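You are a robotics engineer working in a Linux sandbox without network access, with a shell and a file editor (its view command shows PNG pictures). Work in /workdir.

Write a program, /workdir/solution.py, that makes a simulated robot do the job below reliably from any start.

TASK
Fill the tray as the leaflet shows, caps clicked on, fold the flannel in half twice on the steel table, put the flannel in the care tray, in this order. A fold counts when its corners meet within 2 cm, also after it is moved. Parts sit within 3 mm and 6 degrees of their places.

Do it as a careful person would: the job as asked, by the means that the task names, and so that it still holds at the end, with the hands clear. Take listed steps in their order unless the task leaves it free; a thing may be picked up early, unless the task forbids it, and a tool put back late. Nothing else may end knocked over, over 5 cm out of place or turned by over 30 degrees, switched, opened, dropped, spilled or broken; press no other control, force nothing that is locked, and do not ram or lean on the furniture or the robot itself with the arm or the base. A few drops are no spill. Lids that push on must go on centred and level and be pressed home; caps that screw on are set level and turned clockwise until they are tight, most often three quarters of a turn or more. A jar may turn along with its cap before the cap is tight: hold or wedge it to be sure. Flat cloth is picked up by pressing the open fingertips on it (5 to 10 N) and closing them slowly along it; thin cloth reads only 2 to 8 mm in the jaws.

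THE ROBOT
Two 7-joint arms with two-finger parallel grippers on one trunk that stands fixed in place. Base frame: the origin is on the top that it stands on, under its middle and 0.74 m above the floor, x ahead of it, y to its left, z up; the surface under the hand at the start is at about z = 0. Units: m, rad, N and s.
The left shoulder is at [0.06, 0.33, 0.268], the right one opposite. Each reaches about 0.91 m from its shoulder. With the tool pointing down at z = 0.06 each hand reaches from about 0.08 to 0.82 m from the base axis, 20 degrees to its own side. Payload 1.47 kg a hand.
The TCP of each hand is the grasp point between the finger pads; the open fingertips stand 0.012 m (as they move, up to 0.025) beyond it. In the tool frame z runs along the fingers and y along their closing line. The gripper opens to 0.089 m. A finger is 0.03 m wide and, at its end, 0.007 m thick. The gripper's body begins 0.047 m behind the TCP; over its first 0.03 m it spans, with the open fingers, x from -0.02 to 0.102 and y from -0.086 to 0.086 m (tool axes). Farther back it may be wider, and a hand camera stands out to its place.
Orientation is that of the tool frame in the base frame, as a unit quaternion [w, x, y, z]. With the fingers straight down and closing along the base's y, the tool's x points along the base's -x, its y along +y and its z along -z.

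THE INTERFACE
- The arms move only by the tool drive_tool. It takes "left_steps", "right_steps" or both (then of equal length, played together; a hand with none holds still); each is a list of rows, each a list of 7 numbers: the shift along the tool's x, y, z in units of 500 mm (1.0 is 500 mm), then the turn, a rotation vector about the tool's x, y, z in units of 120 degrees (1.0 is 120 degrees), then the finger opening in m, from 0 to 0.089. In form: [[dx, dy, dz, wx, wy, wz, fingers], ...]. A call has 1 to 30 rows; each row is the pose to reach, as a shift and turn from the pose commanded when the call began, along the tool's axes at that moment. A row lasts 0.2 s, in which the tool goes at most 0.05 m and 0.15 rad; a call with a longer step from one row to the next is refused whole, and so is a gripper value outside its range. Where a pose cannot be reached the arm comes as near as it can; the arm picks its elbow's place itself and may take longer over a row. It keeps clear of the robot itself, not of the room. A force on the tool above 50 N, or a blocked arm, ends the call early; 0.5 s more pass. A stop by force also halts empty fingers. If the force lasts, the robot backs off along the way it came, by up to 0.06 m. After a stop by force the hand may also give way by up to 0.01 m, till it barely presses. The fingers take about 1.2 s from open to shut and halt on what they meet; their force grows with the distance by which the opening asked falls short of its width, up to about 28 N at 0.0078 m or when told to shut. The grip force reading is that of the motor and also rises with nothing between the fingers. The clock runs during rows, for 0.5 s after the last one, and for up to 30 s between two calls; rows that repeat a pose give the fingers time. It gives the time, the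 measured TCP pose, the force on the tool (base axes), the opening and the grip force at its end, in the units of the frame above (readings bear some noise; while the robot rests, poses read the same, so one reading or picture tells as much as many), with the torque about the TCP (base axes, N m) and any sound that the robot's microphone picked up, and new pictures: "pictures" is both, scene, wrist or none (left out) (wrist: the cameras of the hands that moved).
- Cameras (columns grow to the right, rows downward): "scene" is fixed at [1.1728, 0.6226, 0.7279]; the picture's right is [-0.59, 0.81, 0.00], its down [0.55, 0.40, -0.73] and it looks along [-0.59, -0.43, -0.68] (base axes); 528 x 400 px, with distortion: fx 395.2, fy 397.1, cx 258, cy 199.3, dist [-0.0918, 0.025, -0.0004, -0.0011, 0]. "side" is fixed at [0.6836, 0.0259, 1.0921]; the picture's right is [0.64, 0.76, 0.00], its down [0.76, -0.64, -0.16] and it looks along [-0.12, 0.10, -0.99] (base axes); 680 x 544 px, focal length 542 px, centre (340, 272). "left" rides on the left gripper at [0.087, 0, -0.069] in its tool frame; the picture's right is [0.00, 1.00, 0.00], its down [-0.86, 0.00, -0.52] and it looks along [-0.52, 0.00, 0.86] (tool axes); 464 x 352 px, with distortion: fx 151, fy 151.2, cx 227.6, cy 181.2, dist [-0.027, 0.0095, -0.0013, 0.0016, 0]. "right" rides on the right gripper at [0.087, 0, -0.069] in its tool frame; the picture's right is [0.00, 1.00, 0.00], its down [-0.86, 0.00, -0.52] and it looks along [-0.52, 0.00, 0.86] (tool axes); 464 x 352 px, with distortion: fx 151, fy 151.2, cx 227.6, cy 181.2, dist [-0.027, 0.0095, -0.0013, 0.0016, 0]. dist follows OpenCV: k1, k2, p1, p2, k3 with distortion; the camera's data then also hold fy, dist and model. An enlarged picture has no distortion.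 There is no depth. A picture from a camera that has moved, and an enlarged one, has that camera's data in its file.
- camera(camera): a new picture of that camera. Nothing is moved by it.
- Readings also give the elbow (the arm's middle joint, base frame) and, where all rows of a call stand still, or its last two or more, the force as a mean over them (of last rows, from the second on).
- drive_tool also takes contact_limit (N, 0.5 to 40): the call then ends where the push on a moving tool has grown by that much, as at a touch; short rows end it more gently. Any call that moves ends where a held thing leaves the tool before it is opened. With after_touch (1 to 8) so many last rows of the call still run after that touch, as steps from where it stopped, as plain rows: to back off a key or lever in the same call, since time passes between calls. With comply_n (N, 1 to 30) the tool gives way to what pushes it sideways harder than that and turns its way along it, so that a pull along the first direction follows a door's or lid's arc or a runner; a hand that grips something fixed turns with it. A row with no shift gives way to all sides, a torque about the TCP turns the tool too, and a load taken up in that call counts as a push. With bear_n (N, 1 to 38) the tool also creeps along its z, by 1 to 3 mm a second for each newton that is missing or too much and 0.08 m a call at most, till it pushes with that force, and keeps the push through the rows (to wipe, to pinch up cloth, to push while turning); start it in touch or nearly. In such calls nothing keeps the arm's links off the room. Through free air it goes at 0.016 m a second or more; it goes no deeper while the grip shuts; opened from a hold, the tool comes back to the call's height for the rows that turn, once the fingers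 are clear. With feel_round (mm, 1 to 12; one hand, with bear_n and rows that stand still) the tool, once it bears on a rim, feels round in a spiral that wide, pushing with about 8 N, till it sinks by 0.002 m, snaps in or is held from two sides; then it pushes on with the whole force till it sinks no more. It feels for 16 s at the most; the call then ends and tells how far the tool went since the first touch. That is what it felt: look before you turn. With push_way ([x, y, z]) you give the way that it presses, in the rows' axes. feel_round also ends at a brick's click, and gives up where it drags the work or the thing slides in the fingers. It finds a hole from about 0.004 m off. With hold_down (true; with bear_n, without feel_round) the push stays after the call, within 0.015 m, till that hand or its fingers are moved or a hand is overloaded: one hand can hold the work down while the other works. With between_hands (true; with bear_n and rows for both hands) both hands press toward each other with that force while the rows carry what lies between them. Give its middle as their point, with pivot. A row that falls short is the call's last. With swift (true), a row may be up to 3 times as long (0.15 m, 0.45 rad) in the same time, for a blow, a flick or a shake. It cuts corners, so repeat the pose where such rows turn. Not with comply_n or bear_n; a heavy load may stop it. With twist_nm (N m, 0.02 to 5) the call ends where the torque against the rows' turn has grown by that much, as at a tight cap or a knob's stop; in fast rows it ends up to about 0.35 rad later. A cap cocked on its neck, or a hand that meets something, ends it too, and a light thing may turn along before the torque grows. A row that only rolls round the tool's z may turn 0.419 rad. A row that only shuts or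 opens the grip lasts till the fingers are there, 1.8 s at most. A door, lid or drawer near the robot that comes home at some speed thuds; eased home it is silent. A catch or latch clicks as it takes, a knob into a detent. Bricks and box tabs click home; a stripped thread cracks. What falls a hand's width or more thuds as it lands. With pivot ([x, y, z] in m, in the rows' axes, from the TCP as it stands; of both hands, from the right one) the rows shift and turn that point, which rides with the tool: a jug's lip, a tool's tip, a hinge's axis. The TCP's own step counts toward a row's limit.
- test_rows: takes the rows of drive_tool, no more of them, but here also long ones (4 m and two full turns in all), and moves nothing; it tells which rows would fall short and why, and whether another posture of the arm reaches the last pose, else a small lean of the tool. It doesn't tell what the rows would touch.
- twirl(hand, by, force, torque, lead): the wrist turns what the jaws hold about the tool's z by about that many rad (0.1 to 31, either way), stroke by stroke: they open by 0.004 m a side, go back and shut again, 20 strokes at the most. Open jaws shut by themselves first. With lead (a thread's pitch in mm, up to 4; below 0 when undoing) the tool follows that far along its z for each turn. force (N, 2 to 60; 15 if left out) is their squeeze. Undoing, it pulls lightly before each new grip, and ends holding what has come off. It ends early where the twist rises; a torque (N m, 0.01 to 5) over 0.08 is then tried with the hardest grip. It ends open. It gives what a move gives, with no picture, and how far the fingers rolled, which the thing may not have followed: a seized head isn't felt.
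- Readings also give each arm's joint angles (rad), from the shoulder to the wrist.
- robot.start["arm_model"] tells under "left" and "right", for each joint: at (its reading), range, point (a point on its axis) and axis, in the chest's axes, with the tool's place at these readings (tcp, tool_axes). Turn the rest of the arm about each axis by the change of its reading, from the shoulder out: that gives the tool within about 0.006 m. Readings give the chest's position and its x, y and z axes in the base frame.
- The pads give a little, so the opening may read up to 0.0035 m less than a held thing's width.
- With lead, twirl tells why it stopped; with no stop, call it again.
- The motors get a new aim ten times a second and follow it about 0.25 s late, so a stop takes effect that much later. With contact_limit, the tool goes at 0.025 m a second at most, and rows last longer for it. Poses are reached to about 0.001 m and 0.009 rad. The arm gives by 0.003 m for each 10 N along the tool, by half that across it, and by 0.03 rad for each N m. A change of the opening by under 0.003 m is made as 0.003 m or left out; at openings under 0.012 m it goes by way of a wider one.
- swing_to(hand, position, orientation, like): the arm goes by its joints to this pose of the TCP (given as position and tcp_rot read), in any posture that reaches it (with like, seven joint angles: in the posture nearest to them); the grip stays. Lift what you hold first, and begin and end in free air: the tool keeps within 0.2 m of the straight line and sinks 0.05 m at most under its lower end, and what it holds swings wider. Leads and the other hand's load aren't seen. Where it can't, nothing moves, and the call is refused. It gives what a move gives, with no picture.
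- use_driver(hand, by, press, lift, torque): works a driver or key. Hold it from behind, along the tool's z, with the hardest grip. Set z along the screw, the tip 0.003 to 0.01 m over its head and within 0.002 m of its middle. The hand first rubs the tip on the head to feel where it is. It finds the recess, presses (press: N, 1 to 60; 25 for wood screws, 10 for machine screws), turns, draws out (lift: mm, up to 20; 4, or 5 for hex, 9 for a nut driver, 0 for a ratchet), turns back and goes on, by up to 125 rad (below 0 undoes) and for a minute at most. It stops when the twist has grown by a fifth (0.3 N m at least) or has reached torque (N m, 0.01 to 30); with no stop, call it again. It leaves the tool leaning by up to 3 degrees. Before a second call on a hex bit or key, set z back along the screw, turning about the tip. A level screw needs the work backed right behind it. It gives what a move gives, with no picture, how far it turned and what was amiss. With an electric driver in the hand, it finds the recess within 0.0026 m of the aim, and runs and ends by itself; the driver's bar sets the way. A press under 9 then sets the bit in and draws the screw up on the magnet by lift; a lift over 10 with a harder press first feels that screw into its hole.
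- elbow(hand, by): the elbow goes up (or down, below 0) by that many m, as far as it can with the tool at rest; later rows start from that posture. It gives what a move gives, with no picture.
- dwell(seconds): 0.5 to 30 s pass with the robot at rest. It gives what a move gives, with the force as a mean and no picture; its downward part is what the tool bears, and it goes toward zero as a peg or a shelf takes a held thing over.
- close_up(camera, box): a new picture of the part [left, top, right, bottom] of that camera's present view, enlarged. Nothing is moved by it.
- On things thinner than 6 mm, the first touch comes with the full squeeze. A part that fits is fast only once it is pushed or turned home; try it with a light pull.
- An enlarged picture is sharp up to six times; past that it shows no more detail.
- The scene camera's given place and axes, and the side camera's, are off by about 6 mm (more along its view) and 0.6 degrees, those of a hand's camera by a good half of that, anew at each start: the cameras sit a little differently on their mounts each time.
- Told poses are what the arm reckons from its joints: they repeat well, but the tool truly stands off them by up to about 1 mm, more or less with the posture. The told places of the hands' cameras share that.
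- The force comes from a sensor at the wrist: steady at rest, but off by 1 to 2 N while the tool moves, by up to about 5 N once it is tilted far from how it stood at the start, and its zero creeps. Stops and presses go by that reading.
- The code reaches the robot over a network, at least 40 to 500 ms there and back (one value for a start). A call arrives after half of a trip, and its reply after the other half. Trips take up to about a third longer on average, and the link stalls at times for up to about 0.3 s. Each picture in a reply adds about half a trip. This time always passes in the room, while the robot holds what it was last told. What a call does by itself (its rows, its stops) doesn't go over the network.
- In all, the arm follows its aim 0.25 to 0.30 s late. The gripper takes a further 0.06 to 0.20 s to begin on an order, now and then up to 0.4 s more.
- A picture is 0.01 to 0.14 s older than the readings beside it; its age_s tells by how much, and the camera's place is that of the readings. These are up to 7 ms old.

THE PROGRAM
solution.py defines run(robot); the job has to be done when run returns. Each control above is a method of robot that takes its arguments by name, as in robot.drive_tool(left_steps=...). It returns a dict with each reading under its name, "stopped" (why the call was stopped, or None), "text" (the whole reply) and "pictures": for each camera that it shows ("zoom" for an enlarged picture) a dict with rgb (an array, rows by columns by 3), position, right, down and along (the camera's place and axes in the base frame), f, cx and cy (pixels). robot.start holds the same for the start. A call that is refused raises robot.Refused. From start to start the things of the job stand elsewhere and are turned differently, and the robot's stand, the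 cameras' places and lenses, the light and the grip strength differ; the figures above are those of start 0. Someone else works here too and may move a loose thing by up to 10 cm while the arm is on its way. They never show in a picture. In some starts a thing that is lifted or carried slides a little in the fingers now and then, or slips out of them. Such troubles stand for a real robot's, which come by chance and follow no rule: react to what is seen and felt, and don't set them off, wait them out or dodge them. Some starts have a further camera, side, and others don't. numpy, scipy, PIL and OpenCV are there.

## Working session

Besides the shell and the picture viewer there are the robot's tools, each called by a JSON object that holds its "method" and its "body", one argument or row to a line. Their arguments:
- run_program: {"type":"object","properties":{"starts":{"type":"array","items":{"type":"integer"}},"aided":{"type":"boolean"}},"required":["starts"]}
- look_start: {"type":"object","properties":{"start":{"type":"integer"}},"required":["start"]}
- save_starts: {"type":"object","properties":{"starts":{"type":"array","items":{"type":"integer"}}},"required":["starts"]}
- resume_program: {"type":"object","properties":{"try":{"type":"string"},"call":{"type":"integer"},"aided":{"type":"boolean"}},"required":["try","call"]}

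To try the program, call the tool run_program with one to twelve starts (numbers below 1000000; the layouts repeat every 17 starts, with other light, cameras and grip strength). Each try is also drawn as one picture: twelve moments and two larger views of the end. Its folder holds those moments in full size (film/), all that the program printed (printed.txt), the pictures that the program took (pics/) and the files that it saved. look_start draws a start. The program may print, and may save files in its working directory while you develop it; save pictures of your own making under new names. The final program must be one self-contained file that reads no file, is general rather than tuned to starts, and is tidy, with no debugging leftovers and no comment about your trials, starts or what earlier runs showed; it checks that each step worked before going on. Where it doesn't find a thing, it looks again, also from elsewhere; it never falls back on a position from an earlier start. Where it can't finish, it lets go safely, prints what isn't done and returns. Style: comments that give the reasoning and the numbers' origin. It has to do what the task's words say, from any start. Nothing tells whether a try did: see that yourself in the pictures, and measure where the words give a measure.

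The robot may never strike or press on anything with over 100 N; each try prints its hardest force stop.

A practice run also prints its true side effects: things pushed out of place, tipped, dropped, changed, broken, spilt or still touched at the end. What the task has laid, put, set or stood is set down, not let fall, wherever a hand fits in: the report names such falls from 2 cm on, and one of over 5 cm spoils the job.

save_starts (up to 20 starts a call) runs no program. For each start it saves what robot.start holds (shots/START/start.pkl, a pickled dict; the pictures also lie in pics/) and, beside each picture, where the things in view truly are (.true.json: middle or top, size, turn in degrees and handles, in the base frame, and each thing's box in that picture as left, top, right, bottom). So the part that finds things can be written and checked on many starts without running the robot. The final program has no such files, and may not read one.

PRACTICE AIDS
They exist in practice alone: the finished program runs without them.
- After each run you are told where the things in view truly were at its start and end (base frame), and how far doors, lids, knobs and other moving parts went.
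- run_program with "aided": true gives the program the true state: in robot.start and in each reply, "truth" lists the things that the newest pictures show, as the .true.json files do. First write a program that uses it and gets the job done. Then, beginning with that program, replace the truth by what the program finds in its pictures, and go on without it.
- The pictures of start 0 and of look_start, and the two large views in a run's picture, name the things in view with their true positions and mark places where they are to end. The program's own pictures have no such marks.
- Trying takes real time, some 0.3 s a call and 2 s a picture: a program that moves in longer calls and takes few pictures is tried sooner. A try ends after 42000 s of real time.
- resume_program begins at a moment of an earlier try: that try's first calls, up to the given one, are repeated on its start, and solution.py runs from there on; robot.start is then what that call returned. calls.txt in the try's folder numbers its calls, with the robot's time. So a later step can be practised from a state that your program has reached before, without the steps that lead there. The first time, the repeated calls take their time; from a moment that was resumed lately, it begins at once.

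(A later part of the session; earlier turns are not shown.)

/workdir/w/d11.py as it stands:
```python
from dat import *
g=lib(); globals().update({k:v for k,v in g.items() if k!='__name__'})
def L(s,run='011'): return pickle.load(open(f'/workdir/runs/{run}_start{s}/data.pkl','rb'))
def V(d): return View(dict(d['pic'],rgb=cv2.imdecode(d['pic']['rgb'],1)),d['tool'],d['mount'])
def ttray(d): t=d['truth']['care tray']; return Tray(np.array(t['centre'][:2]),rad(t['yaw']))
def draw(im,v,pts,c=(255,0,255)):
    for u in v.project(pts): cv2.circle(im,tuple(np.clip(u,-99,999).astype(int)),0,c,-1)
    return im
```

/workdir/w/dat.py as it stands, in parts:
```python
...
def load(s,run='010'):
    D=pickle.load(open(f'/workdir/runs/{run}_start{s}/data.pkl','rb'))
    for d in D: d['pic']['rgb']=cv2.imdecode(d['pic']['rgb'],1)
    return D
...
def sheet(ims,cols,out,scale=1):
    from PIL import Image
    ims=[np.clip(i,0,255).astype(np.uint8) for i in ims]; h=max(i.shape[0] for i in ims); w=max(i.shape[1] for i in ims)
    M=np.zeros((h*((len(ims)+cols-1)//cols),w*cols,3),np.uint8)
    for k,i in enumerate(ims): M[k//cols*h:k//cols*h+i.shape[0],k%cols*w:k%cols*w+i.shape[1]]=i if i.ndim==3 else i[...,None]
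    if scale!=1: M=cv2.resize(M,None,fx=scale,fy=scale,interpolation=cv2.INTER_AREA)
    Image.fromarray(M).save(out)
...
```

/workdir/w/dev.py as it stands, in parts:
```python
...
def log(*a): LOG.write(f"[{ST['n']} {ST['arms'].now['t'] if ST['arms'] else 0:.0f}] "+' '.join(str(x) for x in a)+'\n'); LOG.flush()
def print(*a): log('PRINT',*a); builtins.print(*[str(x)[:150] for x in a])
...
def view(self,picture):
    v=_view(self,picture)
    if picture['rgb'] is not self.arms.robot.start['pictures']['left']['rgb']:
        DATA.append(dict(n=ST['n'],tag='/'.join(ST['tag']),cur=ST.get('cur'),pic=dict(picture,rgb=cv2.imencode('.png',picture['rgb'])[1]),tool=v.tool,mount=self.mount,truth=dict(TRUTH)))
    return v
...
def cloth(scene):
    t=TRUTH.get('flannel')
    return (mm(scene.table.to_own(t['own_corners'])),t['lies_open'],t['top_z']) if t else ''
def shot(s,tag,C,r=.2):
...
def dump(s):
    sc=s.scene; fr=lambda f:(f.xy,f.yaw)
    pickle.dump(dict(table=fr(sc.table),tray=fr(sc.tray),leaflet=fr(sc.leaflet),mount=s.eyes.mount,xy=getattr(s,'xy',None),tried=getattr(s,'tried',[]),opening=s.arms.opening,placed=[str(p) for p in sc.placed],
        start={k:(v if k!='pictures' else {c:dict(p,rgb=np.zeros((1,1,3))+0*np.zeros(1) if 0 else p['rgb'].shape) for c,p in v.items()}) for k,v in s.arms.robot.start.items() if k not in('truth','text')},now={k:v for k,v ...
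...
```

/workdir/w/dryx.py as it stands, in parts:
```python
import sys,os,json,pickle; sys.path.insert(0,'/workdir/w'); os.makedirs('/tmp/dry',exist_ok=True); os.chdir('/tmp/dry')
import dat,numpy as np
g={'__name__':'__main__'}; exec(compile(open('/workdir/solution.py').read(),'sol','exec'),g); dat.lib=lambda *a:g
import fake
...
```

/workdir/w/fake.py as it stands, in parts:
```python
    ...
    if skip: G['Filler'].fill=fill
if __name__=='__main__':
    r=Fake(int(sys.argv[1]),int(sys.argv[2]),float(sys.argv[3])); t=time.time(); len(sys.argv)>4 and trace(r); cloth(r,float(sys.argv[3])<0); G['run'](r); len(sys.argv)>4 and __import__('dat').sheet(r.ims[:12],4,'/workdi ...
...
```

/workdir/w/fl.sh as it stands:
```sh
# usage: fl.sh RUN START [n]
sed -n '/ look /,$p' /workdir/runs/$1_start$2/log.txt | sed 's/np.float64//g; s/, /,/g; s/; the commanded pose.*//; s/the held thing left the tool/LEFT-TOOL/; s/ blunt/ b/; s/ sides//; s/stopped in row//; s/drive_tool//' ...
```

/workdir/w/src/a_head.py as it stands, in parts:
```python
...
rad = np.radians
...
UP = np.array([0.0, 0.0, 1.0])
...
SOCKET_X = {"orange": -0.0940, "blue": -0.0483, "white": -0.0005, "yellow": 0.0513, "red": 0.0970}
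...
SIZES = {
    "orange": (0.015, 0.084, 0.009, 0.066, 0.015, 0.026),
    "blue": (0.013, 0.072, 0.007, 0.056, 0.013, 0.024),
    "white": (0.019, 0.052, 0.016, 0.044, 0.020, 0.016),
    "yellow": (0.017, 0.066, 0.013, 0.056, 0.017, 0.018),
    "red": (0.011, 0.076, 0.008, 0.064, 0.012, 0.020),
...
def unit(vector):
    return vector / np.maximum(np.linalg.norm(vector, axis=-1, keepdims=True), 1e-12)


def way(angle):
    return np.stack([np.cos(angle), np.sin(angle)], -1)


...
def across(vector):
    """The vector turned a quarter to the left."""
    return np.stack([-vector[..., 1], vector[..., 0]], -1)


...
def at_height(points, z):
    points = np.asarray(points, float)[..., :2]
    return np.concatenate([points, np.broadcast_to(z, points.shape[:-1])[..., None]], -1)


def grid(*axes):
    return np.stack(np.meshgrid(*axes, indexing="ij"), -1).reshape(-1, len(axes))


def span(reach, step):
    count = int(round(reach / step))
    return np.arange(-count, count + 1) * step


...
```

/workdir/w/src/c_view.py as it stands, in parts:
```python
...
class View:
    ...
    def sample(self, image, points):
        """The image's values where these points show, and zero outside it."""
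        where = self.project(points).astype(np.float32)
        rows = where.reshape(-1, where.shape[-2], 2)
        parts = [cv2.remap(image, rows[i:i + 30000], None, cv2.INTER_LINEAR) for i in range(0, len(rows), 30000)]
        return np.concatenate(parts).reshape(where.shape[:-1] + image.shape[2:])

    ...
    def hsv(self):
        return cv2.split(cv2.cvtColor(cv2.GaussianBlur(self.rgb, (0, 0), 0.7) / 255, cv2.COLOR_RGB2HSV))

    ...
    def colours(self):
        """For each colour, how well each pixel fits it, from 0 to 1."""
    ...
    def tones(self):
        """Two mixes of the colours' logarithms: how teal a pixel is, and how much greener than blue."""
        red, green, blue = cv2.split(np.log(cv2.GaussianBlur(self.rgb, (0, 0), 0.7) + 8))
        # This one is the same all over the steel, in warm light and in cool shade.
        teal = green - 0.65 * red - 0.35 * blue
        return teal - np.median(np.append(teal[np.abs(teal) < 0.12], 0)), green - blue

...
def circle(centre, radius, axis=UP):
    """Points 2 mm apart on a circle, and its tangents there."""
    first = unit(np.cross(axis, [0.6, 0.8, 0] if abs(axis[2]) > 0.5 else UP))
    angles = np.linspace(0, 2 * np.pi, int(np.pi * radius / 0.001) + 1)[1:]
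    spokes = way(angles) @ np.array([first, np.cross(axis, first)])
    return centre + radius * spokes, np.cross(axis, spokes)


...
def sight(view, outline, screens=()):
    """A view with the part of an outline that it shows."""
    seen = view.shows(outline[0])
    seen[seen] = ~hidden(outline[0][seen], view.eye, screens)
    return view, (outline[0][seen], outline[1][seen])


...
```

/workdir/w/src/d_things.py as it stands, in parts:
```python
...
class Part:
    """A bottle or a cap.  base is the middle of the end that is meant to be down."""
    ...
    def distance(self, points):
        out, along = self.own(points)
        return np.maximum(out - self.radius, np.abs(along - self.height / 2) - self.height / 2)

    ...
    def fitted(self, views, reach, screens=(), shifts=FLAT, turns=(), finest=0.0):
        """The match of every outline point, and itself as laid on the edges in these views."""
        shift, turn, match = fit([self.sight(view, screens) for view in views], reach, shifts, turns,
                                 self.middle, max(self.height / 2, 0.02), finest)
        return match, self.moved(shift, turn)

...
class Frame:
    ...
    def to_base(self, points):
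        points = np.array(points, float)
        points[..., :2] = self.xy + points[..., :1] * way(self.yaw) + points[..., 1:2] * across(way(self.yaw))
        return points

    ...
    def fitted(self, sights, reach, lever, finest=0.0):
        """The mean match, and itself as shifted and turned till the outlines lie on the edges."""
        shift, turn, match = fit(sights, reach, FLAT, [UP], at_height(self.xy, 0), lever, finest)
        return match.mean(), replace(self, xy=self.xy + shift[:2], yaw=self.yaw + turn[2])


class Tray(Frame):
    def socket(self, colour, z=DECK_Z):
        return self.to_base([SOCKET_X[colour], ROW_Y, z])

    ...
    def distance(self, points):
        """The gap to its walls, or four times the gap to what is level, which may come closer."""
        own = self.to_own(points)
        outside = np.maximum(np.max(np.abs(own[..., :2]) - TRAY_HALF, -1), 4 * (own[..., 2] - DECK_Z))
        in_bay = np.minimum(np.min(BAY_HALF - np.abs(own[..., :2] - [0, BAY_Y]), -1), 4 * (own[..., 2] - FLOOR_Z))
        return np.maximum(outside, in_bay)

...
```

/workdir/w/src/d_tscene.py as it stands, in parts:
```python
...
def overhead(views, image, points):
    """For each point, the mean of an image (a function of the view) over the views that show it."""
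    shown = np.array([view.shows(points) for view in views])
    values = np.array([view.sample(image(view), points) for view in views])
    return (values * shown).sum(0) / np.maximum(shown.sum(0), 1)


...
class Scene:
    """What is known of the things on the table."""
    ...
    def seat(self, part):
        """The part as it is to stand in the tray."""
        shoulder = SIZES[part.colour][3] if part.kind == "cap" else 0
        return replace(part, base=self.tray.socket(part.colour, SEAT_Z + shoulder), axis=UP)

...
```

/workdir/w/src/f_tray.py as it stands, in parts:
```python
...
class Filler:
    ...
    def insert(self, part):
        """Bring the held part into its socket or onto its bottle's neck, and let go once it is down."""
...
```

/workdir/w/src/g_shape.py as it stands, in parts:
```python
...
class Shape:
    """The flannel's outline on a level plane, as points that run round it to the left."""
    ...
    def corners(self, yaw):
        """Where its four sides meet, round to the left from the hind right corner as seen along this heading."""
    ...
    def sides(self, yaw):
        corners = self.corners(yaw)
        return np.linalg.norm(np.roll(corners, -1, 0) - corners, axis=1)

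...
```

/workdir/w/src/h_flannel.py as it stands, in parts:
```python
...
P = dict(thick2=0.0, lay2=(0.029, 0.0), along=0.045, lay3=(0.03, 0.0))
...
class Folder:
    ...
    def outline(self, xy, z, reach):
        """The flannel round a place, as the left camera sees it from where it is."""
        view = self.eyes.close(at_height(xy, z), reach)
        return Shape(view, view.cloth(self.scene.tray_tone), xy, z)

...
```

View /tmp/a.png

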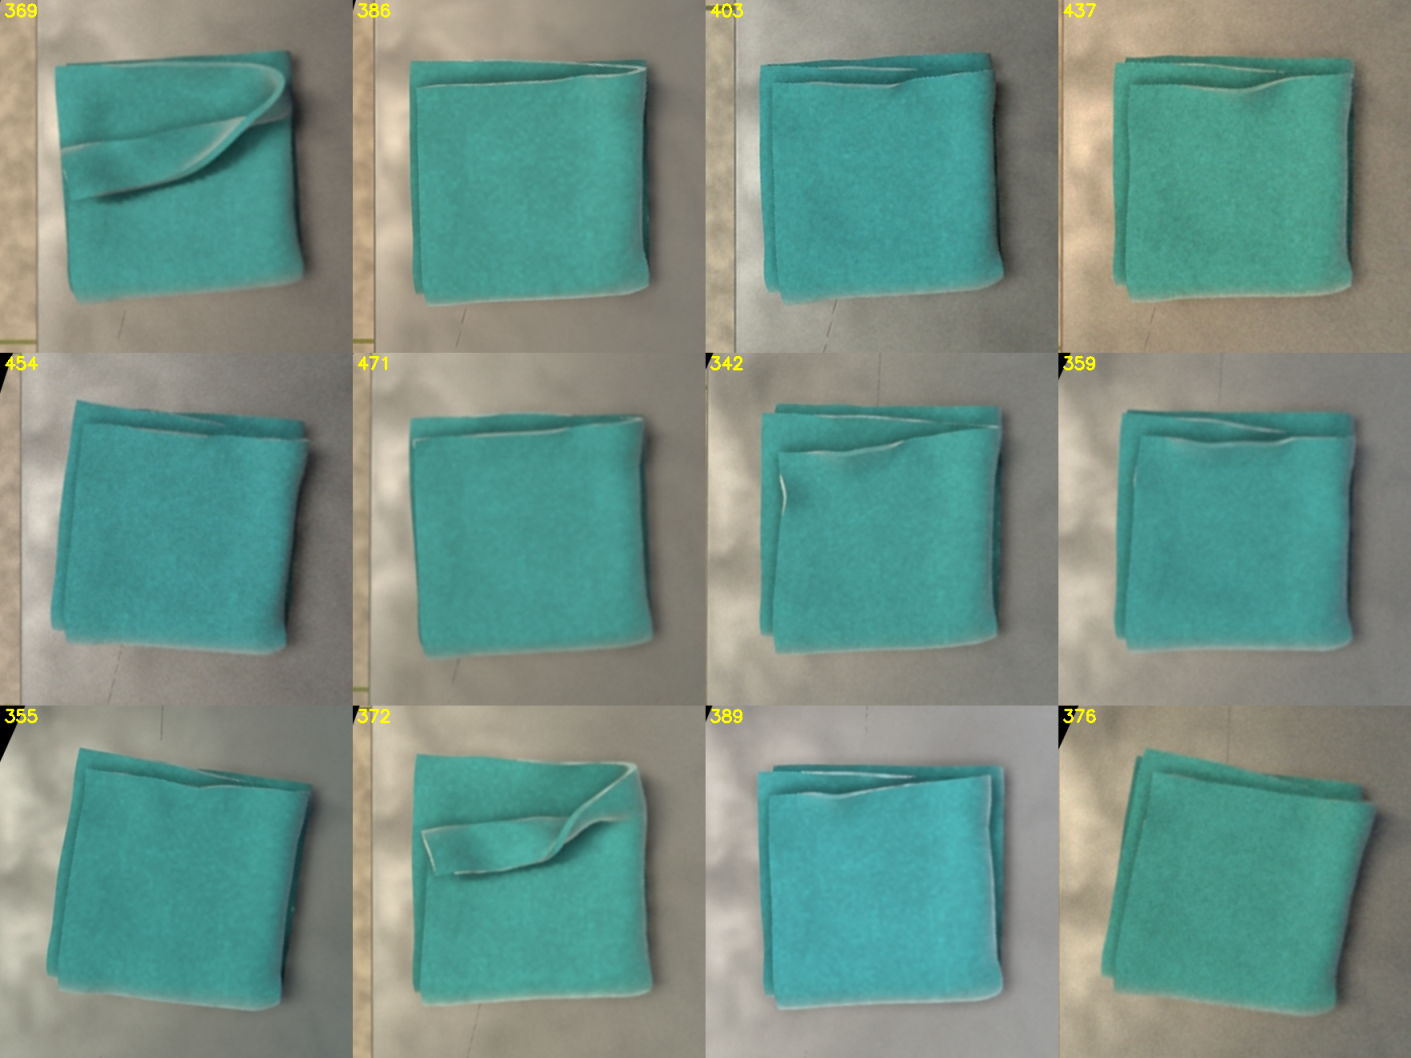

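```bash
cd /workdir/w; cat > t11.py <<E
from d11 import *
def samples(run,starts):
    for s in starts:
        for d in L(s,run):
            if not d['tag'].endswith('look') or 'flannel' not in d['truth']: continue
            k=np.array(d['truth']['flannel']['own_corners']); mid=np.array(d['truth']['flannel']['centre'][:2])
            if np.ptp(k[:,:2],axis=0).max()>.1 or d['tool'][0][2]>.25: continue
            yield s,d,k,mid
def top_corner(view,corner,outward,aside,z,dbg=None):
    steps=np.arange(-0.11,0.012,0.0005)
    cells=at_height(corner+grid(steps,steps).reshape(len(steps),-1,2)@[outward,aside],z)
    flat=view.sample(np.log(view.rgb+8).mean(2),cells)
    out=[]
    for image in (flat,flat.T):
        # strip along the edge
        prof=[]
        for slope in span(.25,.05):
            M=np.array([[1,0,0],[slope,1,-slope*180]],float); w=cv2.warpAffine(image,M,image.shape[::-1],flags=cv2.INTER_LINEAR|cv2.WARP_INVERSE_MAP,borderMode=cv2.BORDER_REPLICATE)
            prof.append(np.abs(gaussian_filter(w[:,130:180].mean(1),1.5,order=1)))
        prof=np.max(prof,0); out.append(prof)
    return steps,out,flat
if __name__=='__main__':
  import matplotlib; 
E
python3 - <<E
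import sys; sys.path.insert(0,'/workdir/w')
src=open('/workdir/w/t11.py').read().split("if __name__")[0]; open('/workdir/w/t11.py','w').write(src); exec(src)
ims=[]; last=None; S=[]
for s,d,k,mid in samples('016',(369,386,403,437,454,471,342,359,355,372,389,376)):
    if last is not None and np.abs(k-last).max()<.003: continue
    last=k; v=V(d); tr=ttray(d); g=.004 if tr.distance(np.array([[*mid,0.]]))[0]<0 else 0
    tone=-9
    v0=[V(x) for x in L(s,'016')[:9]]; tone=np.median(overhead(v0,lambda view:view.tones[1],tr.to_base(grid(span(.08,.01),span(.08,.01),[.004]))))
    sh=Shape(v,v.cloth(tone),mid,.010+g); c=sh.corners(tr.yaw if g else rad(45)); c=np.roll(c,-np.argmin(np.linalg.norm(c-k[np.argmin(k[:,2]),:2],axis=1)),0)
    o=unit(c[0]+c[3]-c[1]-c[2]); a=across(o); steps,pr,flat=top_corner(v,c[0],o,a,.022+g); S.append((s,d,k,mid,tone,g))
    im=cv2.cvtColor(np.clip((flat-np.median(flat))*500+128,0,255).astype(np.uint8),cv2.COLOR_GRAY2RGB)
    for i in range(len(steps)):
        cv2.circle(im,(int(pr[0][i]*2500),i),0,(255,0,0),-1); cv2.circle(im,(i,int(pr[1][i]*2500)),0,(0,0,255),-1)
    for j,q in enumerate(k[np.argsort(k[:,2])]): x=((q[:2]-c[0])@np.array([o,a]).T+.11)/.0005; cv2.circle(im,(int(x[1]),int(x[0])),3,[(0,255,0),(0,255,255),(255,255,0),(255,0,255)][j],-1)
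    cv2.putText(im,str(s),(60,60),0,.6,(255,255,0),2); ims.append(im)
pickle.dump(S,open('/tmp/stacks.pkl','wb')); print(len(ims)); sheet(ims,7,'/tmp/a.png',.9)
E
```

```text
43
```

View /tmp/a.png

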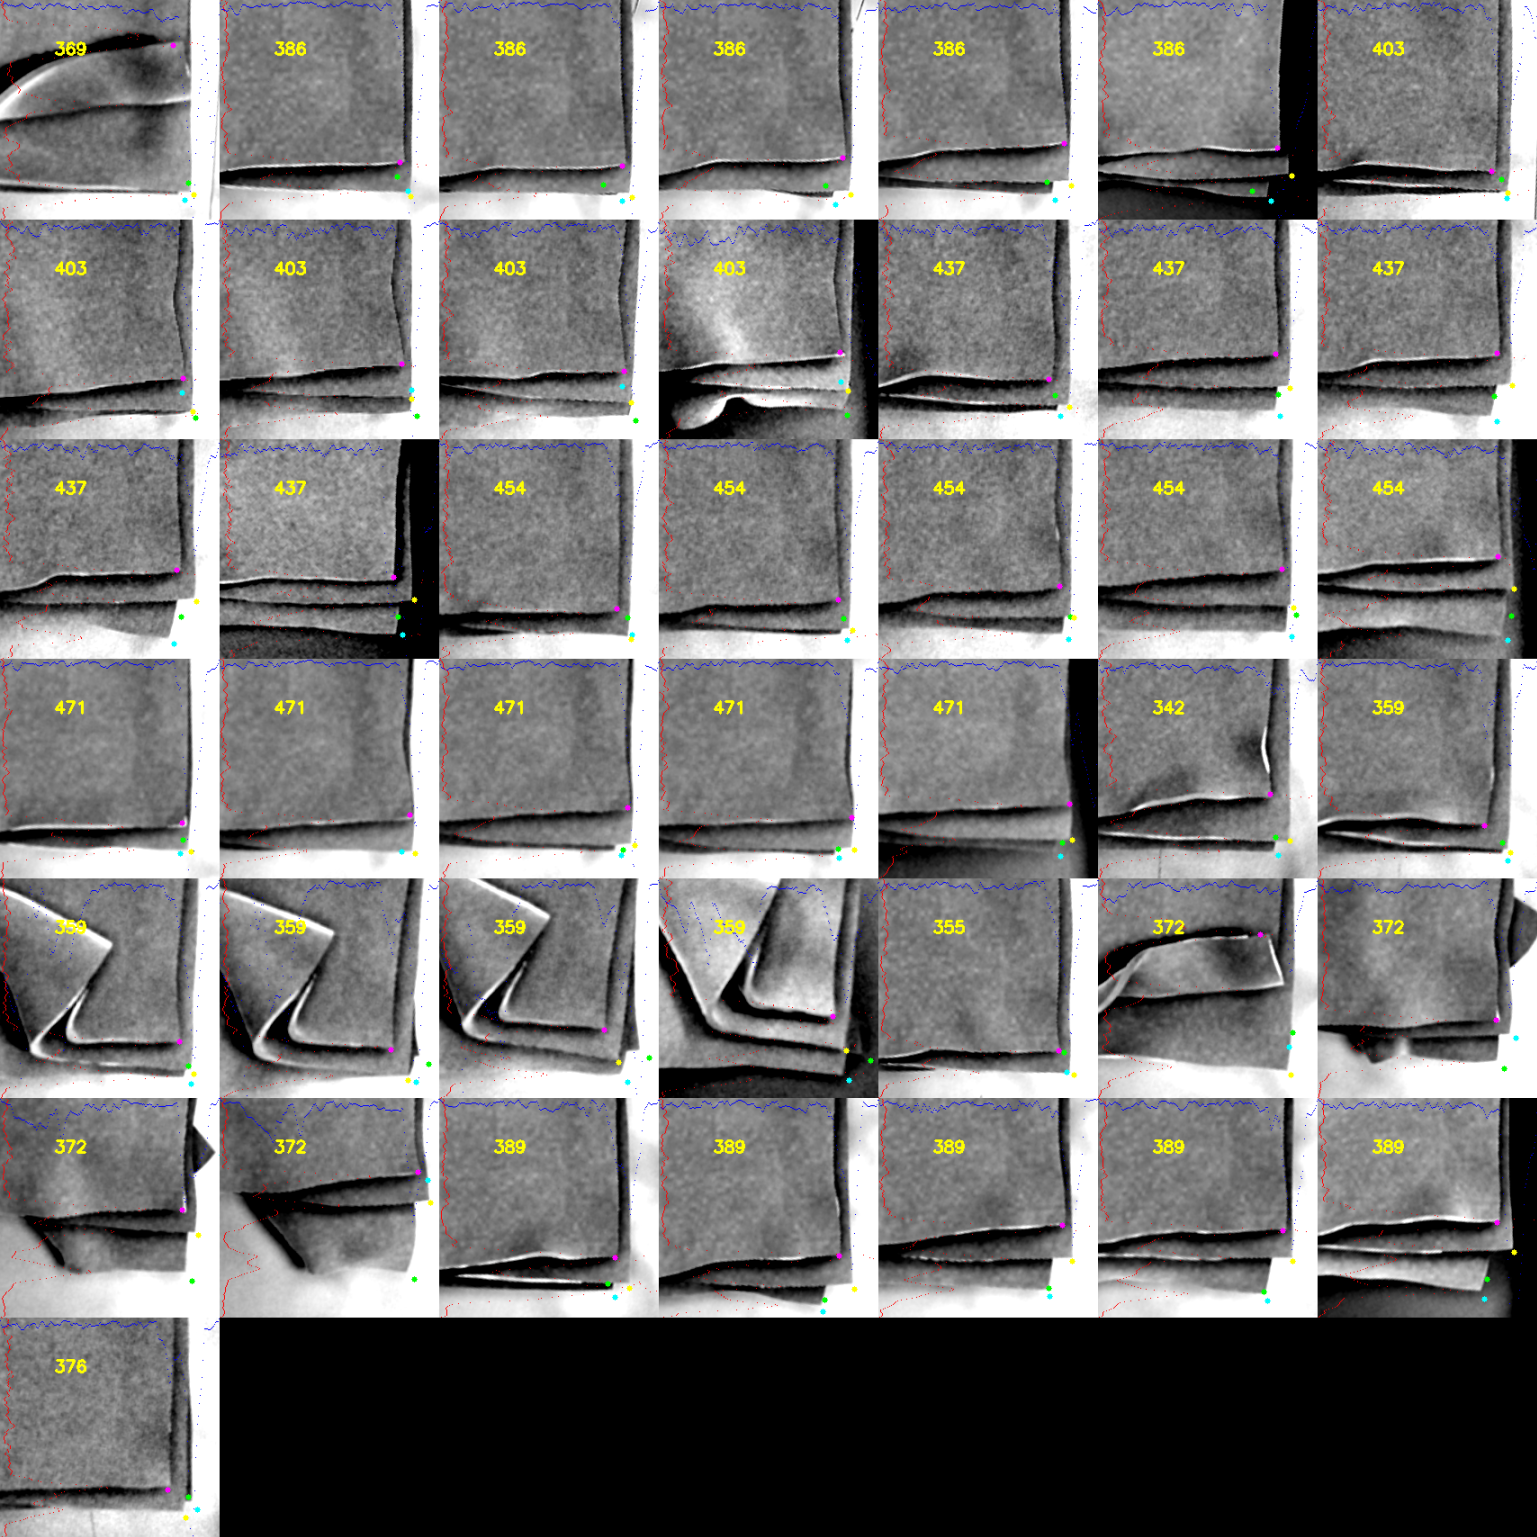

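```bash
cd /workdir/w; python3 - <<E
from d11 import *
S=pickle.load(open('/tmp/stacks.pkl','rb'))
def hem(view,corner,outward,aside,z):
    inward=np.arange(0.075,-0.008,-0.0005); side=np.arange(0.017,0.042,0.001)
    shade=np.log(view.rgb+8).mean(2)
    steps=0
    for slant in span(0.2,0.05):
        cells=corner-(inward[:,None]+slant*(side-0.025))[...,None]*outward-side[:,None]*aside
        steps=np.maximum(steps,np.abs(gaussian_filter(view.sample(shade,at_height(cells,z)).mean(1),2,order=1)))
    return inward,steps
R=[]
for s,d,k,mid,tone,g in S:
    v=V(d); tr=ttray(d); sh=Shape(v,v.cloth(tone),mid,.010+g); c=sh.corners(tr.yaw if g else rad(45)); c=np.roll(c,-np.argmin(np.linalg.norm(c-k[np.argmin(k[:,2]),:2],axis=1)),0)
    o=unit(c[0]+c[3]-c[1]-c[2]); a=across(o); k=k[np.argsort(k[:,2])]; t=(c[0]-k[3,:2])@np.array([o,a]).T
    x,p=hem(v,c[0],o,a,.022+g); i=np.argmax(p>.014); i+=p[i:i+8].argmax(); ex=x[i]; n1=p[:max(i-8,1)].max(); pk=p[i]
    def hem2():
        inward=np.arange(0.045,-0.008,-0.0005); side=ex+np.arange(0.006,0.03,0.001); shade=np.log(v.rgb+8).mean(2); steps=0
        for slant in span(0.1,0.05):
            cells=c[0]-(inward[:,None]+slant*(side-side[0]))[...,None]*a-side[:,None]*o
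            steps=np.maximum(steps,np.abs(gaussian_filter(v.sample(shade,at_height(cells,.022+g)).mean(1),2,order=1)))
        return inward,steps
    y,q=hem2(); j=np.argmax(q>.014); j+=q[j:j+8].argmax(); ey=y[j]
    top=c[0]-ex*o-ey*a; P=(sh.points-top)@np.array([o,a]).T; far=np.linalg.norm(P[(P>-.003).all(1)],axis=1).max()
    tru=np.linalg.norm(k[:3,:2]-k[3,:2],axis=1).max(); R.append((far-tru))
    print(s,int(g>0),'true',(t*1e3).round(),'est',round(ex*1e3),round(ey*1e3),'noise %.3f %.3f peak %.3f %.3f'%(n1,q[:max(j-8,1)].max(),pk,q[j]),'gap est %.0f true %.0f all %.0f'%(far*1e3,tru*1e3,cdist(k[:,:2],k[:,:2]).max()*1e3),(sh.sides(tr.yaw if g else rad(45))*1e3).round())
print(np.percentile(R,[10,25,50,75,90])*1e3)
E
```

```text
369 0 true [85. 14.] est 52 4 noise 0.011 0.008 peak 0.047 0.067 gap est 53 true 86 all 86 [154. 150. 150. 153.]
386 0 true [20. 10.] est 18 6 noise 0.006 0.006 peak 0.071 0.031 gap est 18 true 20 all 20 [158. 154. 149. 154.]
386 0 true [18.  8.] est 16 5 noise 0.005 0.011 peak 0.055 0.044 gap est 16 true 20 all 20 [157. 154. 148. 153.]
386 0 true [22.  8.] est 20 5 noise 0.004 0.012 peak 0.059 0.037 gap est 20 true 26 all 26 [156. 153. 147. 153.]
386 0 true [30.  7.] est 28 4 noise 0.003 0.011 peak 0.060 0.075 gap est 22 true 32 all 32 [163. 154. 150. 156.]
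386 1 true [28. 10.] est 26 9 noise 0.005 0.003 peak 0.091 0.127 gap est 22 true 30 all 30 [150. 155. 158. 156.]
403 0 true [15. 13.] est 15 11 noise 0.008 0.005 peak 0.066 0.021 gap est 17 true 17 all 17 [154. 154. 153. 151.]
403 0 true [22.  8.] est 20 5 noise 0.005 0.011 peak 0.064 0.042 gap est 21 true 23 all 23 [159. 150. 151. 149.]
403 0 true [30.  9.] est 28 6 noise 0.005 0.011 peak 0.062 0.036 gap est 29 true 30 all 30 [166. 151. 154. 151.]
403 0 true [26.  7.] est 25 5 noise 0.005 0.009 peak 0.059 0.022 gap est 27 true 28 all 28 [163. 156. 162. 142.]
403 1 true [36.  9.] est 32 6 noise 0.005 0.012 peak 0.079 0.017 gap est 32 true 35 all 35 [169. 153. 138. 147.]
437 0 true [21. 15.] est 21 13 noise 0.005 0.004 peak 0.056 0.026 gap est 20 true 21 all 21 [158. 154. 151. 156.]
437 0 true [35. 11.] est 34 10 noise 0.005 0.004 peak 0.056 0.030 gap est 33 true 35 all 35 [166. 154. 152. 155.]
437 0 true [36. 10.] est 33 9 noise 0.004 0.004 peak 0.065 0.031 gap est 33 true 38 all 38 [165. 155. 151. 153.]
437 0 true [37. 12.] est 35 9 noise 0.005 0.007 peak 0.063 0.029 gap est 33 true 41 all 41 [166. 155. 151. 152.]
437 1 true [33. 13.] est 31 13 noise 0.005 0.005 peak 0.074 0.139 gap est 33 true 32 all 32 [151. 151. 163. 154.]
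454 0 true [16. 11.] est 13 11 noise 0.008 0.004 peak 0.047 0.020 gap est 17 true 19 all 19 [152. 154. 152. 151.]
454 0 true [21. 10.] est 19 7 noise 0.005 0.012 peak 0.047 0.020 gap est 20 true 23 all 23 [157. 153. 148. 150.]
454 0 true [28.  9.] est 26 7 noise 0.006 0.011 peak 0.047 0.021 gap est 28 true 30 all 30 [160. 152. 148. 148.]
454 0 true [38.  8.] est 35 4 noise 0.005 0.010 peak 0.054 0.056 gap est 36 true 38 all 38 [167. 153. 155. 147.]
454 1 true [45. 10.] est 43 8 noise 0.011 0.005 peak 0.078 0.022 gap est 46 true 46 all 46 [169. 153. 162. 149.]
471 0 true [19.  9.] est 16 5 noise 0.004 0.008 peak 0.039 0.091 gap est 16 true 17 all 17 [156. 150. 148. 153.]
471 0 true [23.  4.] est 20 2 noise 0.003 0.008 peak 0.037 0.056 gap est 20 true 21 all 21 [153. 150. 151. 149.]
471 0 true [27.  5.] est 25 2 noise 0.004 0.009 peak 0.042 0.074 gap est 22 true 27 all 27 [159. 153. 149. 150.]
471 0 true [22.  3.] est 20 2 noise 0.004 0.010 peak 0.037 0.062 gap est 18 true 24 all 24 [154. 151. 152. 149.]
471 1 true [29.  4.] est 28 3 noise 0.003 0.011 peak 0.050 0.028 gap est 22 true 29 all 29 [160. 154. 152. 151.]
342 0 true [35. 14.] est 33 18 noise 0.008 0.008 peak 0.071 0.036 gap est 34 true 34 all 34 [162. 154. 153. 156.]
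359 0 true [17. 17.] est 19 14 noise 0.007 0.004 peak 0.052 0.024 gap est 21 true 24 all 24 [153. 152. 153. 151.]
359 0 true [19. 10.] est 19 11 noise 0.006 0.004 peak 0.056 0.019 gap est 22 true 24 all 24 [154. 155. 157. 146.]
359 0 true [15. 15.] est 16 14 noise 0.006 0.003 peak 0.054 0.027 gap est 21 true 23 all 23 [152. 151. 163. 136.]
359 0 true [26. 18.] est 28 18 noise 0.006 0.004 peak 0.038 0.030 gap est 31 true 32 all 32 [160. 148. 166. 140.]
359 1 true [33. 13.] est 37 13 noise 0.007 0.007 peak 0.054 0.052 gap est 39 true 37 all 37 [167. 138. 163. 152.]
355 0 true [14. 10.] est 14 11 noise 0.005 0.004 peak 0.048 0.022 gap est 17 true 16 all 16 [155. 154. 148. 153.]
372 0 true [79. 20.] est 48 13 noise 0.010 0.007 peak 0.054 0.022 gap est 49 true 80 all 80 [161. 154. 147. 148.]
372 0 true [31. 11.] est 31 10 noise 0.005 0.005 peak 0.039 0.021 gap est 25 true 64 all 87 [164. 152. 132. 148.]
372 0 true [48.  9.] est 48 7 noise 0.004 0.004 peak 0.052 0.036 gap est 38 true 40 all 72 [172. 149. 129. 148.]
372 0 true [69. -0.] est 66 -2 noise 0.001 0.013 peak 0.056 0.047 gap est 48 true 59 all 59 [179. 157. 118. 150.]
389 0 true [21. 12.] est 21 11 noise 0.006 0.003 peak 0.082 0.031 gap est 20 true 22 all 22 [156. 153. 150. 161.]
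389 0 true [22. 10.] est 21 9 noise 0.005 0.004 peak 0.082 0.036 gap est 19 true 32 all 32 [151. 153. 149. 159.]
389 0 true [39.  8.] est 38 6 noise 0.008 0.007 peak 0.088 0.036 gap est 20 true 40 all 40 [164. 154. 152. 157.]
389 0 true [36.  7.] est 36 4 noise 0.005 0.007 peak 0.071 0.049 gap est 17 true 40 all 40 [163. 155. 155. 150.]
389 1 true [41. 10.] est 42 8 noise 0.012 0.006 peak 0.071 0.045 gap est 25 true 43 all 43 [168. 154. 150. 152.]
376 0 true [14. 17.] est 16 15 noise 0.006 0.004 peak 0.038 0.023 gap est 18 true 20 all 20 [157. 150. 150. 156.]
[-20.27  -7.47  -2.36  -1.25  -0.52]
```

```bash
cd /workdir/w
sed 's/np.float64//g' ../runs/011_start205/log.txt | cut -c1-200 | head -50; python3 - <<E
from d11 import *
D=L(205); ims=[]
for d in D:
    if d['cur']=='orange cap' and 'search' in d['tag'] and 'survey' not in d['tag']:
        v=V(d); t=d['truth']['orange cap']; p=Part('orange','cap',at_height(t['centre'],0)); ims.append(draw(v.rgb.copy(),v,p.sight(v)[1][0][::3]))
print(len(ims)); sheet(ims[:6],3,'/tmp/a.png',1)
E
```

```text
[0 0] layout 5
[0 0] {'along': 0.03, 'inset': 0.015, 'opening': 0.06, 'pin': 0, 'force': 12, 'path': ((0.09, 0.3), (0.11, 0.19), (0.09, 0.15), (0.01, 0.075), (0.0, 0.055))}
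[27 56] sort_out {'blue bottle': [-188, 27, 35], 'orange cap': [335, 904, 2]} missing []
[27 56] stock table Frame(xy=array([ 0.3  , -0.305]), yaw=(0.7766715171374766)) tray [-1, -2] mount [-4.281  1.268  0.042 -2.172 -0.895  0.004]
[34 86]   hold [-1, 0, 0] tilt 0.4
[38 95]     ['insert'] drive_tool feel stopped in row 5 (left hand): it sank and bears again, or is held from two sides; the commanded pose is now the measured one 
[43 100] placed red bottle [-1, 0, 0]
[50 118]   hold [0, -1, 0] tilt 0.3
[54 142]    MOVED care tray [0.517, 0.313, 0.017] [0.514, 0.305, 0.017]
[54 142]     ['insert'] drive_tool feel None 
[59 148] placed yellow bottle [1, 1, 0]
[66 164]   hold [0, 0, 0] tilt 0.4
[70 187]    MOVED wound powder shaker [0.41, 0.368, 0.045] [0.414, 0.366, 0.045]
[70 187]     ['insert'] drive_tool feel None 
[75 194] placed white bottle [1, 2, 0]
[79 199]   inspect blue bottle [-188, 27, 35] -> None
[85 209]   inspect blue bottle [2, 1, 0] -> (array([-0.003, -0.007,  1.   ]), [0, 0, 0])
[92 228]   hold [0, 0, 0] tilt 0.2
[99 239] placed blue bottle [0, -1, 0]
[106 254]   hold [0, 0, 0] tilt 0.1
[110 277]     ['insert'] drive_tool feel None 
[115 283] placed orange bottle [0, 0, 0]
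[122 300]   hold [1, 0, 0] tilt 0.1
[133 319]     ['press'] drive_tool  stopped in row 11 (left hand): the force on the tool changed by as much as was asked; the commanded pose now lies on the row's line, as far along as t snap
[134 320]   press True
[134 320] placed red cap [1, 0, 0]
[141 336]   hold [1, 0, 0] tilt 0.2
[152 355]     ['press'] drive_tool  stopped in row 10 (left hand): the force on the tool changed by as much as was asked; the commanded pose now lies on the row's line, as far along as t snap
[153 356]   press True
[153 356] placed yellow cap [0, 0, 0]
[160 373]   hold [1, -1, -1] tilt 0.1
[164 395]    MOVED swab tube [0.376, 0.34, 0.05] [0.378, 0.335, 0.05]
[164 395]    MOVED red cap [0.376, 0.34, 0.086] [0.378, 0.335, 0.086]
[164 395]     ['insert'] drive_tool feel None 
[173 411]     ['press'] drive_tool  stopped in row 11 (left hand): the force on the tool changed by as much as was asked; the commanded pose now lies on the row's line, as far along as t snap
[174 412]   press True
[174 412] placed white cap [1, 0, 0]
[181 430]   hold [2, 1, 0] tilt 4.0
[183 433]   hold [1, 0, -1] tilt 4.3
[185 435]   hold [0, 0, -1] tilt 0.3
[196 455]     ['press'] drive_tool  stopped in row 11 (left hand): the force on the tool changed by as much as was asked; the commanded pose now lies on the row's line, as far along as t snap
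[197 456]   press True
[197 456] placed blue cap [1, 0, 0]
[203 464]   inspect orange cap [335, 904, 2] -> None
[209 477]   inspect orange cap [5, 2, 0] -> None
[211 483]     ['inspect'] swing_to  None 
[212 486]    SHORT ['inspect'] ['left hand out of reach, approached as far as the arm can: row 10 (row 10: the arm would meet the other arm; short by 0.033 m and 0.052 rad)']
[214 487]    SHORT ['inspect'] ['left hand out of reach, approached as far as the arm can: row 2 (row 2: the arm would meet the other arm; short by 0.045 m and 0.052 rad)']
[216 489]    SHORT ['inspect'] ['left hand out of reach, approached as far as the arm can: row 2 (row 2: the arm would meet the other arm; short by 0.036 m and 0.035 rad)']
[217 489]   inspect orange cap [-363, -398, 2] -> None
12
```

View /tmp/a.png

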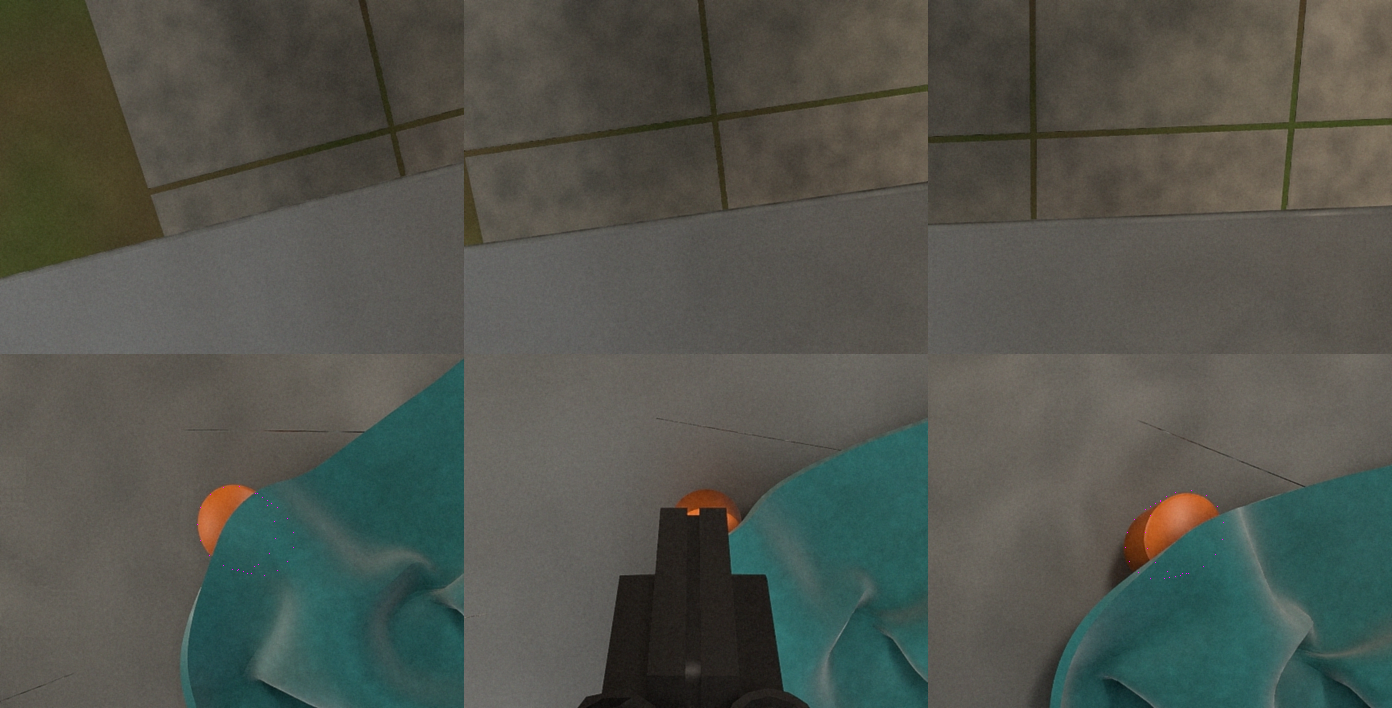

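```bash
cd /workdir/w; python3 - <<E
from d11 import *
rng=np.random.default_rng(0); R=[]
def tint(tray,v,screens):
    vals=[]
    for c in SOCKET_X:
        pts=sight(v,circle(tray.socket(c),SIZES[c][0]+.0025),screens)[1][0]
        if len(pts):
            m=v.colours[c]; 
            if c=='white': m=np.clip(m/ (2*np.median(v.hsv[2])),0,1)
            vals.append(v.sample(m,pts))
    return np.concatenate(vals).mean() if vals else 0
for s in (204,205,206,208,209,211,213,214,215,217,219,220):
    D=L(s); out=[]
    for d in D:
        if not d['tag'].endswith('insert') or 'care tray' not in d['truth']: continue
        v=V(d); tr=ttray(d); parts=[]
        for n,k in KEY.items():
            t=d['truth'].get(n)
            if t: p=Part(*k); parts.append(replace(p,base=np.array(t['centre'])-p.height/2*UP))
        placed=[p for p in parts if tr.distance(p.base[None]+.001*UP)[0]<0 or (p.kind=='cap' and tr.distance(at_height(p.base[None],.01))[0]<0 and tname_!=d['cur'] if 0 else False)]
        def f(t0,reach):
            m,t=t0.fitted([sight(v,t0.outline(),parts)],reach,.2); return m,tint(t,v,parts),np.linalg.norm(t.socket('white')-tr.socket('white'))
        a=f(tr,.007); b=f(Tray(tr.xy+way(rng.uniform(0,7))*rng.uniform(.025,.08),tr.yaw),.007); R.append((s,*a,*b)); out.append('%.2f/%.2f'%a[:2])
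        if len(out)>9: break
    print(s,' '.join(out))
R=np.array(R); print('true',np.percentile(R[:,1:4],[0,5,50],axis=0)); print('false',np.percentile(R[:,4:6],[50,90,100],axis=0)); print(np.percentile(R[:,3],[90,100]))
E
```

```text
204 0.30/0.35 0.31/0.99 0.31/0.57 0.30/0.83
205 
206 
208 
209 
211 0.30/0.64 0.30/0.57 0.31/0.64 0.30/0.65 0.33/0.86
213 
214 
215 0.32/0.97 0.33/0.99 0.34/0.96 0.33/0.95 0.32/0.81 0.32/0.97 0.32/0.73 0.32/0.75 0.34/0.94 0.33/0.95
217 
219 0.27/0.40 0.27/0.40 0.29/1.00 0.30/0.99 0.30/0.98 0.29/0.98 0.30/0.98 0.30/0.98 0.30/1.00 0.29/1.00
220 0.33/0.34 0.33/0.96 0.34/0.93
true [[0.27 0.34 0.  ]
 [0.28 0.38 0.  ]
 [0.31 0.95 0.  ]]
false [[0.11 0.06]
 [0.15 0.16]
 [0.16 0.29]]
[0. 0.]
```

```bash
cd /workdir/w; python3 - <<E
from d11 import *
rng=np.random.default_rng(0); R=[]
for s in (204,205,206,208,209,211,213,214,215,217,219,220):
    D=L(s); out=[]
    for d in D:
        if not d['tag'].endswith('insert/check_hold') or 'care tray' not in d['truth']: continue
        v=V(d); tr=ttray(d); parts=[]; placed=[]
        for n,k in KEY.items():
            t=d['truth'].get(n)
            if t:
                p=Part(*k); p=replace(p,base=np.array(t['centre'])-p.height/2*UP); parts.append(p)
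                if n!=d['cur'] and np.linalg.norm(p.base[:2]-tr.socket(p.colour)[:2])<.004: placed.append(Part(*k))
        def f(t0,reach):
            sc=Scene(); sc.tray=t0; own=[sc.seat(p) for p in placed]; scr=[p for p in parts if str(p) not in map(str,placed)]+own
            m,t=t0.fitted([sight(v,t0.outline(),scr),*[p.sight(v,[t0,*scr]) for p in own]],reach,.2); c=KEY[d['cur']][0]; return m,np.linalg.norm(t.socket(c)-tr.socket(c))*1e3
        a=f(tr,.007); b=f(Tray(tr.xy+way(rng.uniform(0,7))*rng.uniform(.02,.08),tr.yaw),.007); R.append((s,*a,*b)); out.append('%.2f/%.0f'%a[:2])
        if len(out)>9: break
    print(s,' '.join(out))
R=np.array(R); print('true',np.percentile(R[:,1],[0,5,50],axis=0)); print('false',np.percentile(R[:,3],[50,90,97,100],axis=0))
E
```

```text
204 0.50/0 0.47/0 0.45/0 0.42/1 0.30/1 0.27/1
205 0.44/1 0.45/1 0.39/1 0.30/1 0.28/1 0.45/2 0.46/1 0.38/2 0.40/1 0.38/1
206 0.46/2 0.37/2 0.43/1 0.33/1 0.30/1 0.48/1 0.48/1 0.38/1 0.38/1 0.40/1
208 0.36/0 0.43/1 0.49/2 0.42/2 0.30/2 0.41/0 0.47/1 0.33/2 0.47/2 0.45/3
209 0.55/1 0.51/1 0.38/1 0.45/2 0.39/0 0.47/2 0.49/1 0.35/1 0.39/1 0.40/1
211 0.53/1 0.43/0 0.47/1 0.25/0 0.25/0 0.29/0
213 0.52/0 0.49/0 0.47/0 0.42/1 0.30/1 0.45/1 0.46/0 0.40/0 0.40/1 0.41/2
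214 0.58/1 0.42/1 0.49/0 0.38/0 0.48/1 0.42/1 0.43/1 0.37/1 0.42/1 0.38/1
215 0.55/1 0.47/2 0.50/1 0.44/0 0.29/1 0.29/1 0.28/1 0.29/1 0.28/1 0.26/1
217 0.53/2 0.50/1 0.54/1 0.35/1 0.38/1 0.45/1 0.49/1 0.38/1 0.45/1 0.48/1
219 0.26/3 0.49/3 0.47/1 0.41/2 0.41/2 0.28/2 0.24/2 0.23/2 0.28/2 0.27/2
220 0.38/0 0.46/1 0.49/0 0.35/0 0.28/0 0.27/0 0.44/1 0.44/1 0.43/1 0.46/0
true [0.23 0.27 0.42]
false [0.1  0.16 0.21 0.25]
```

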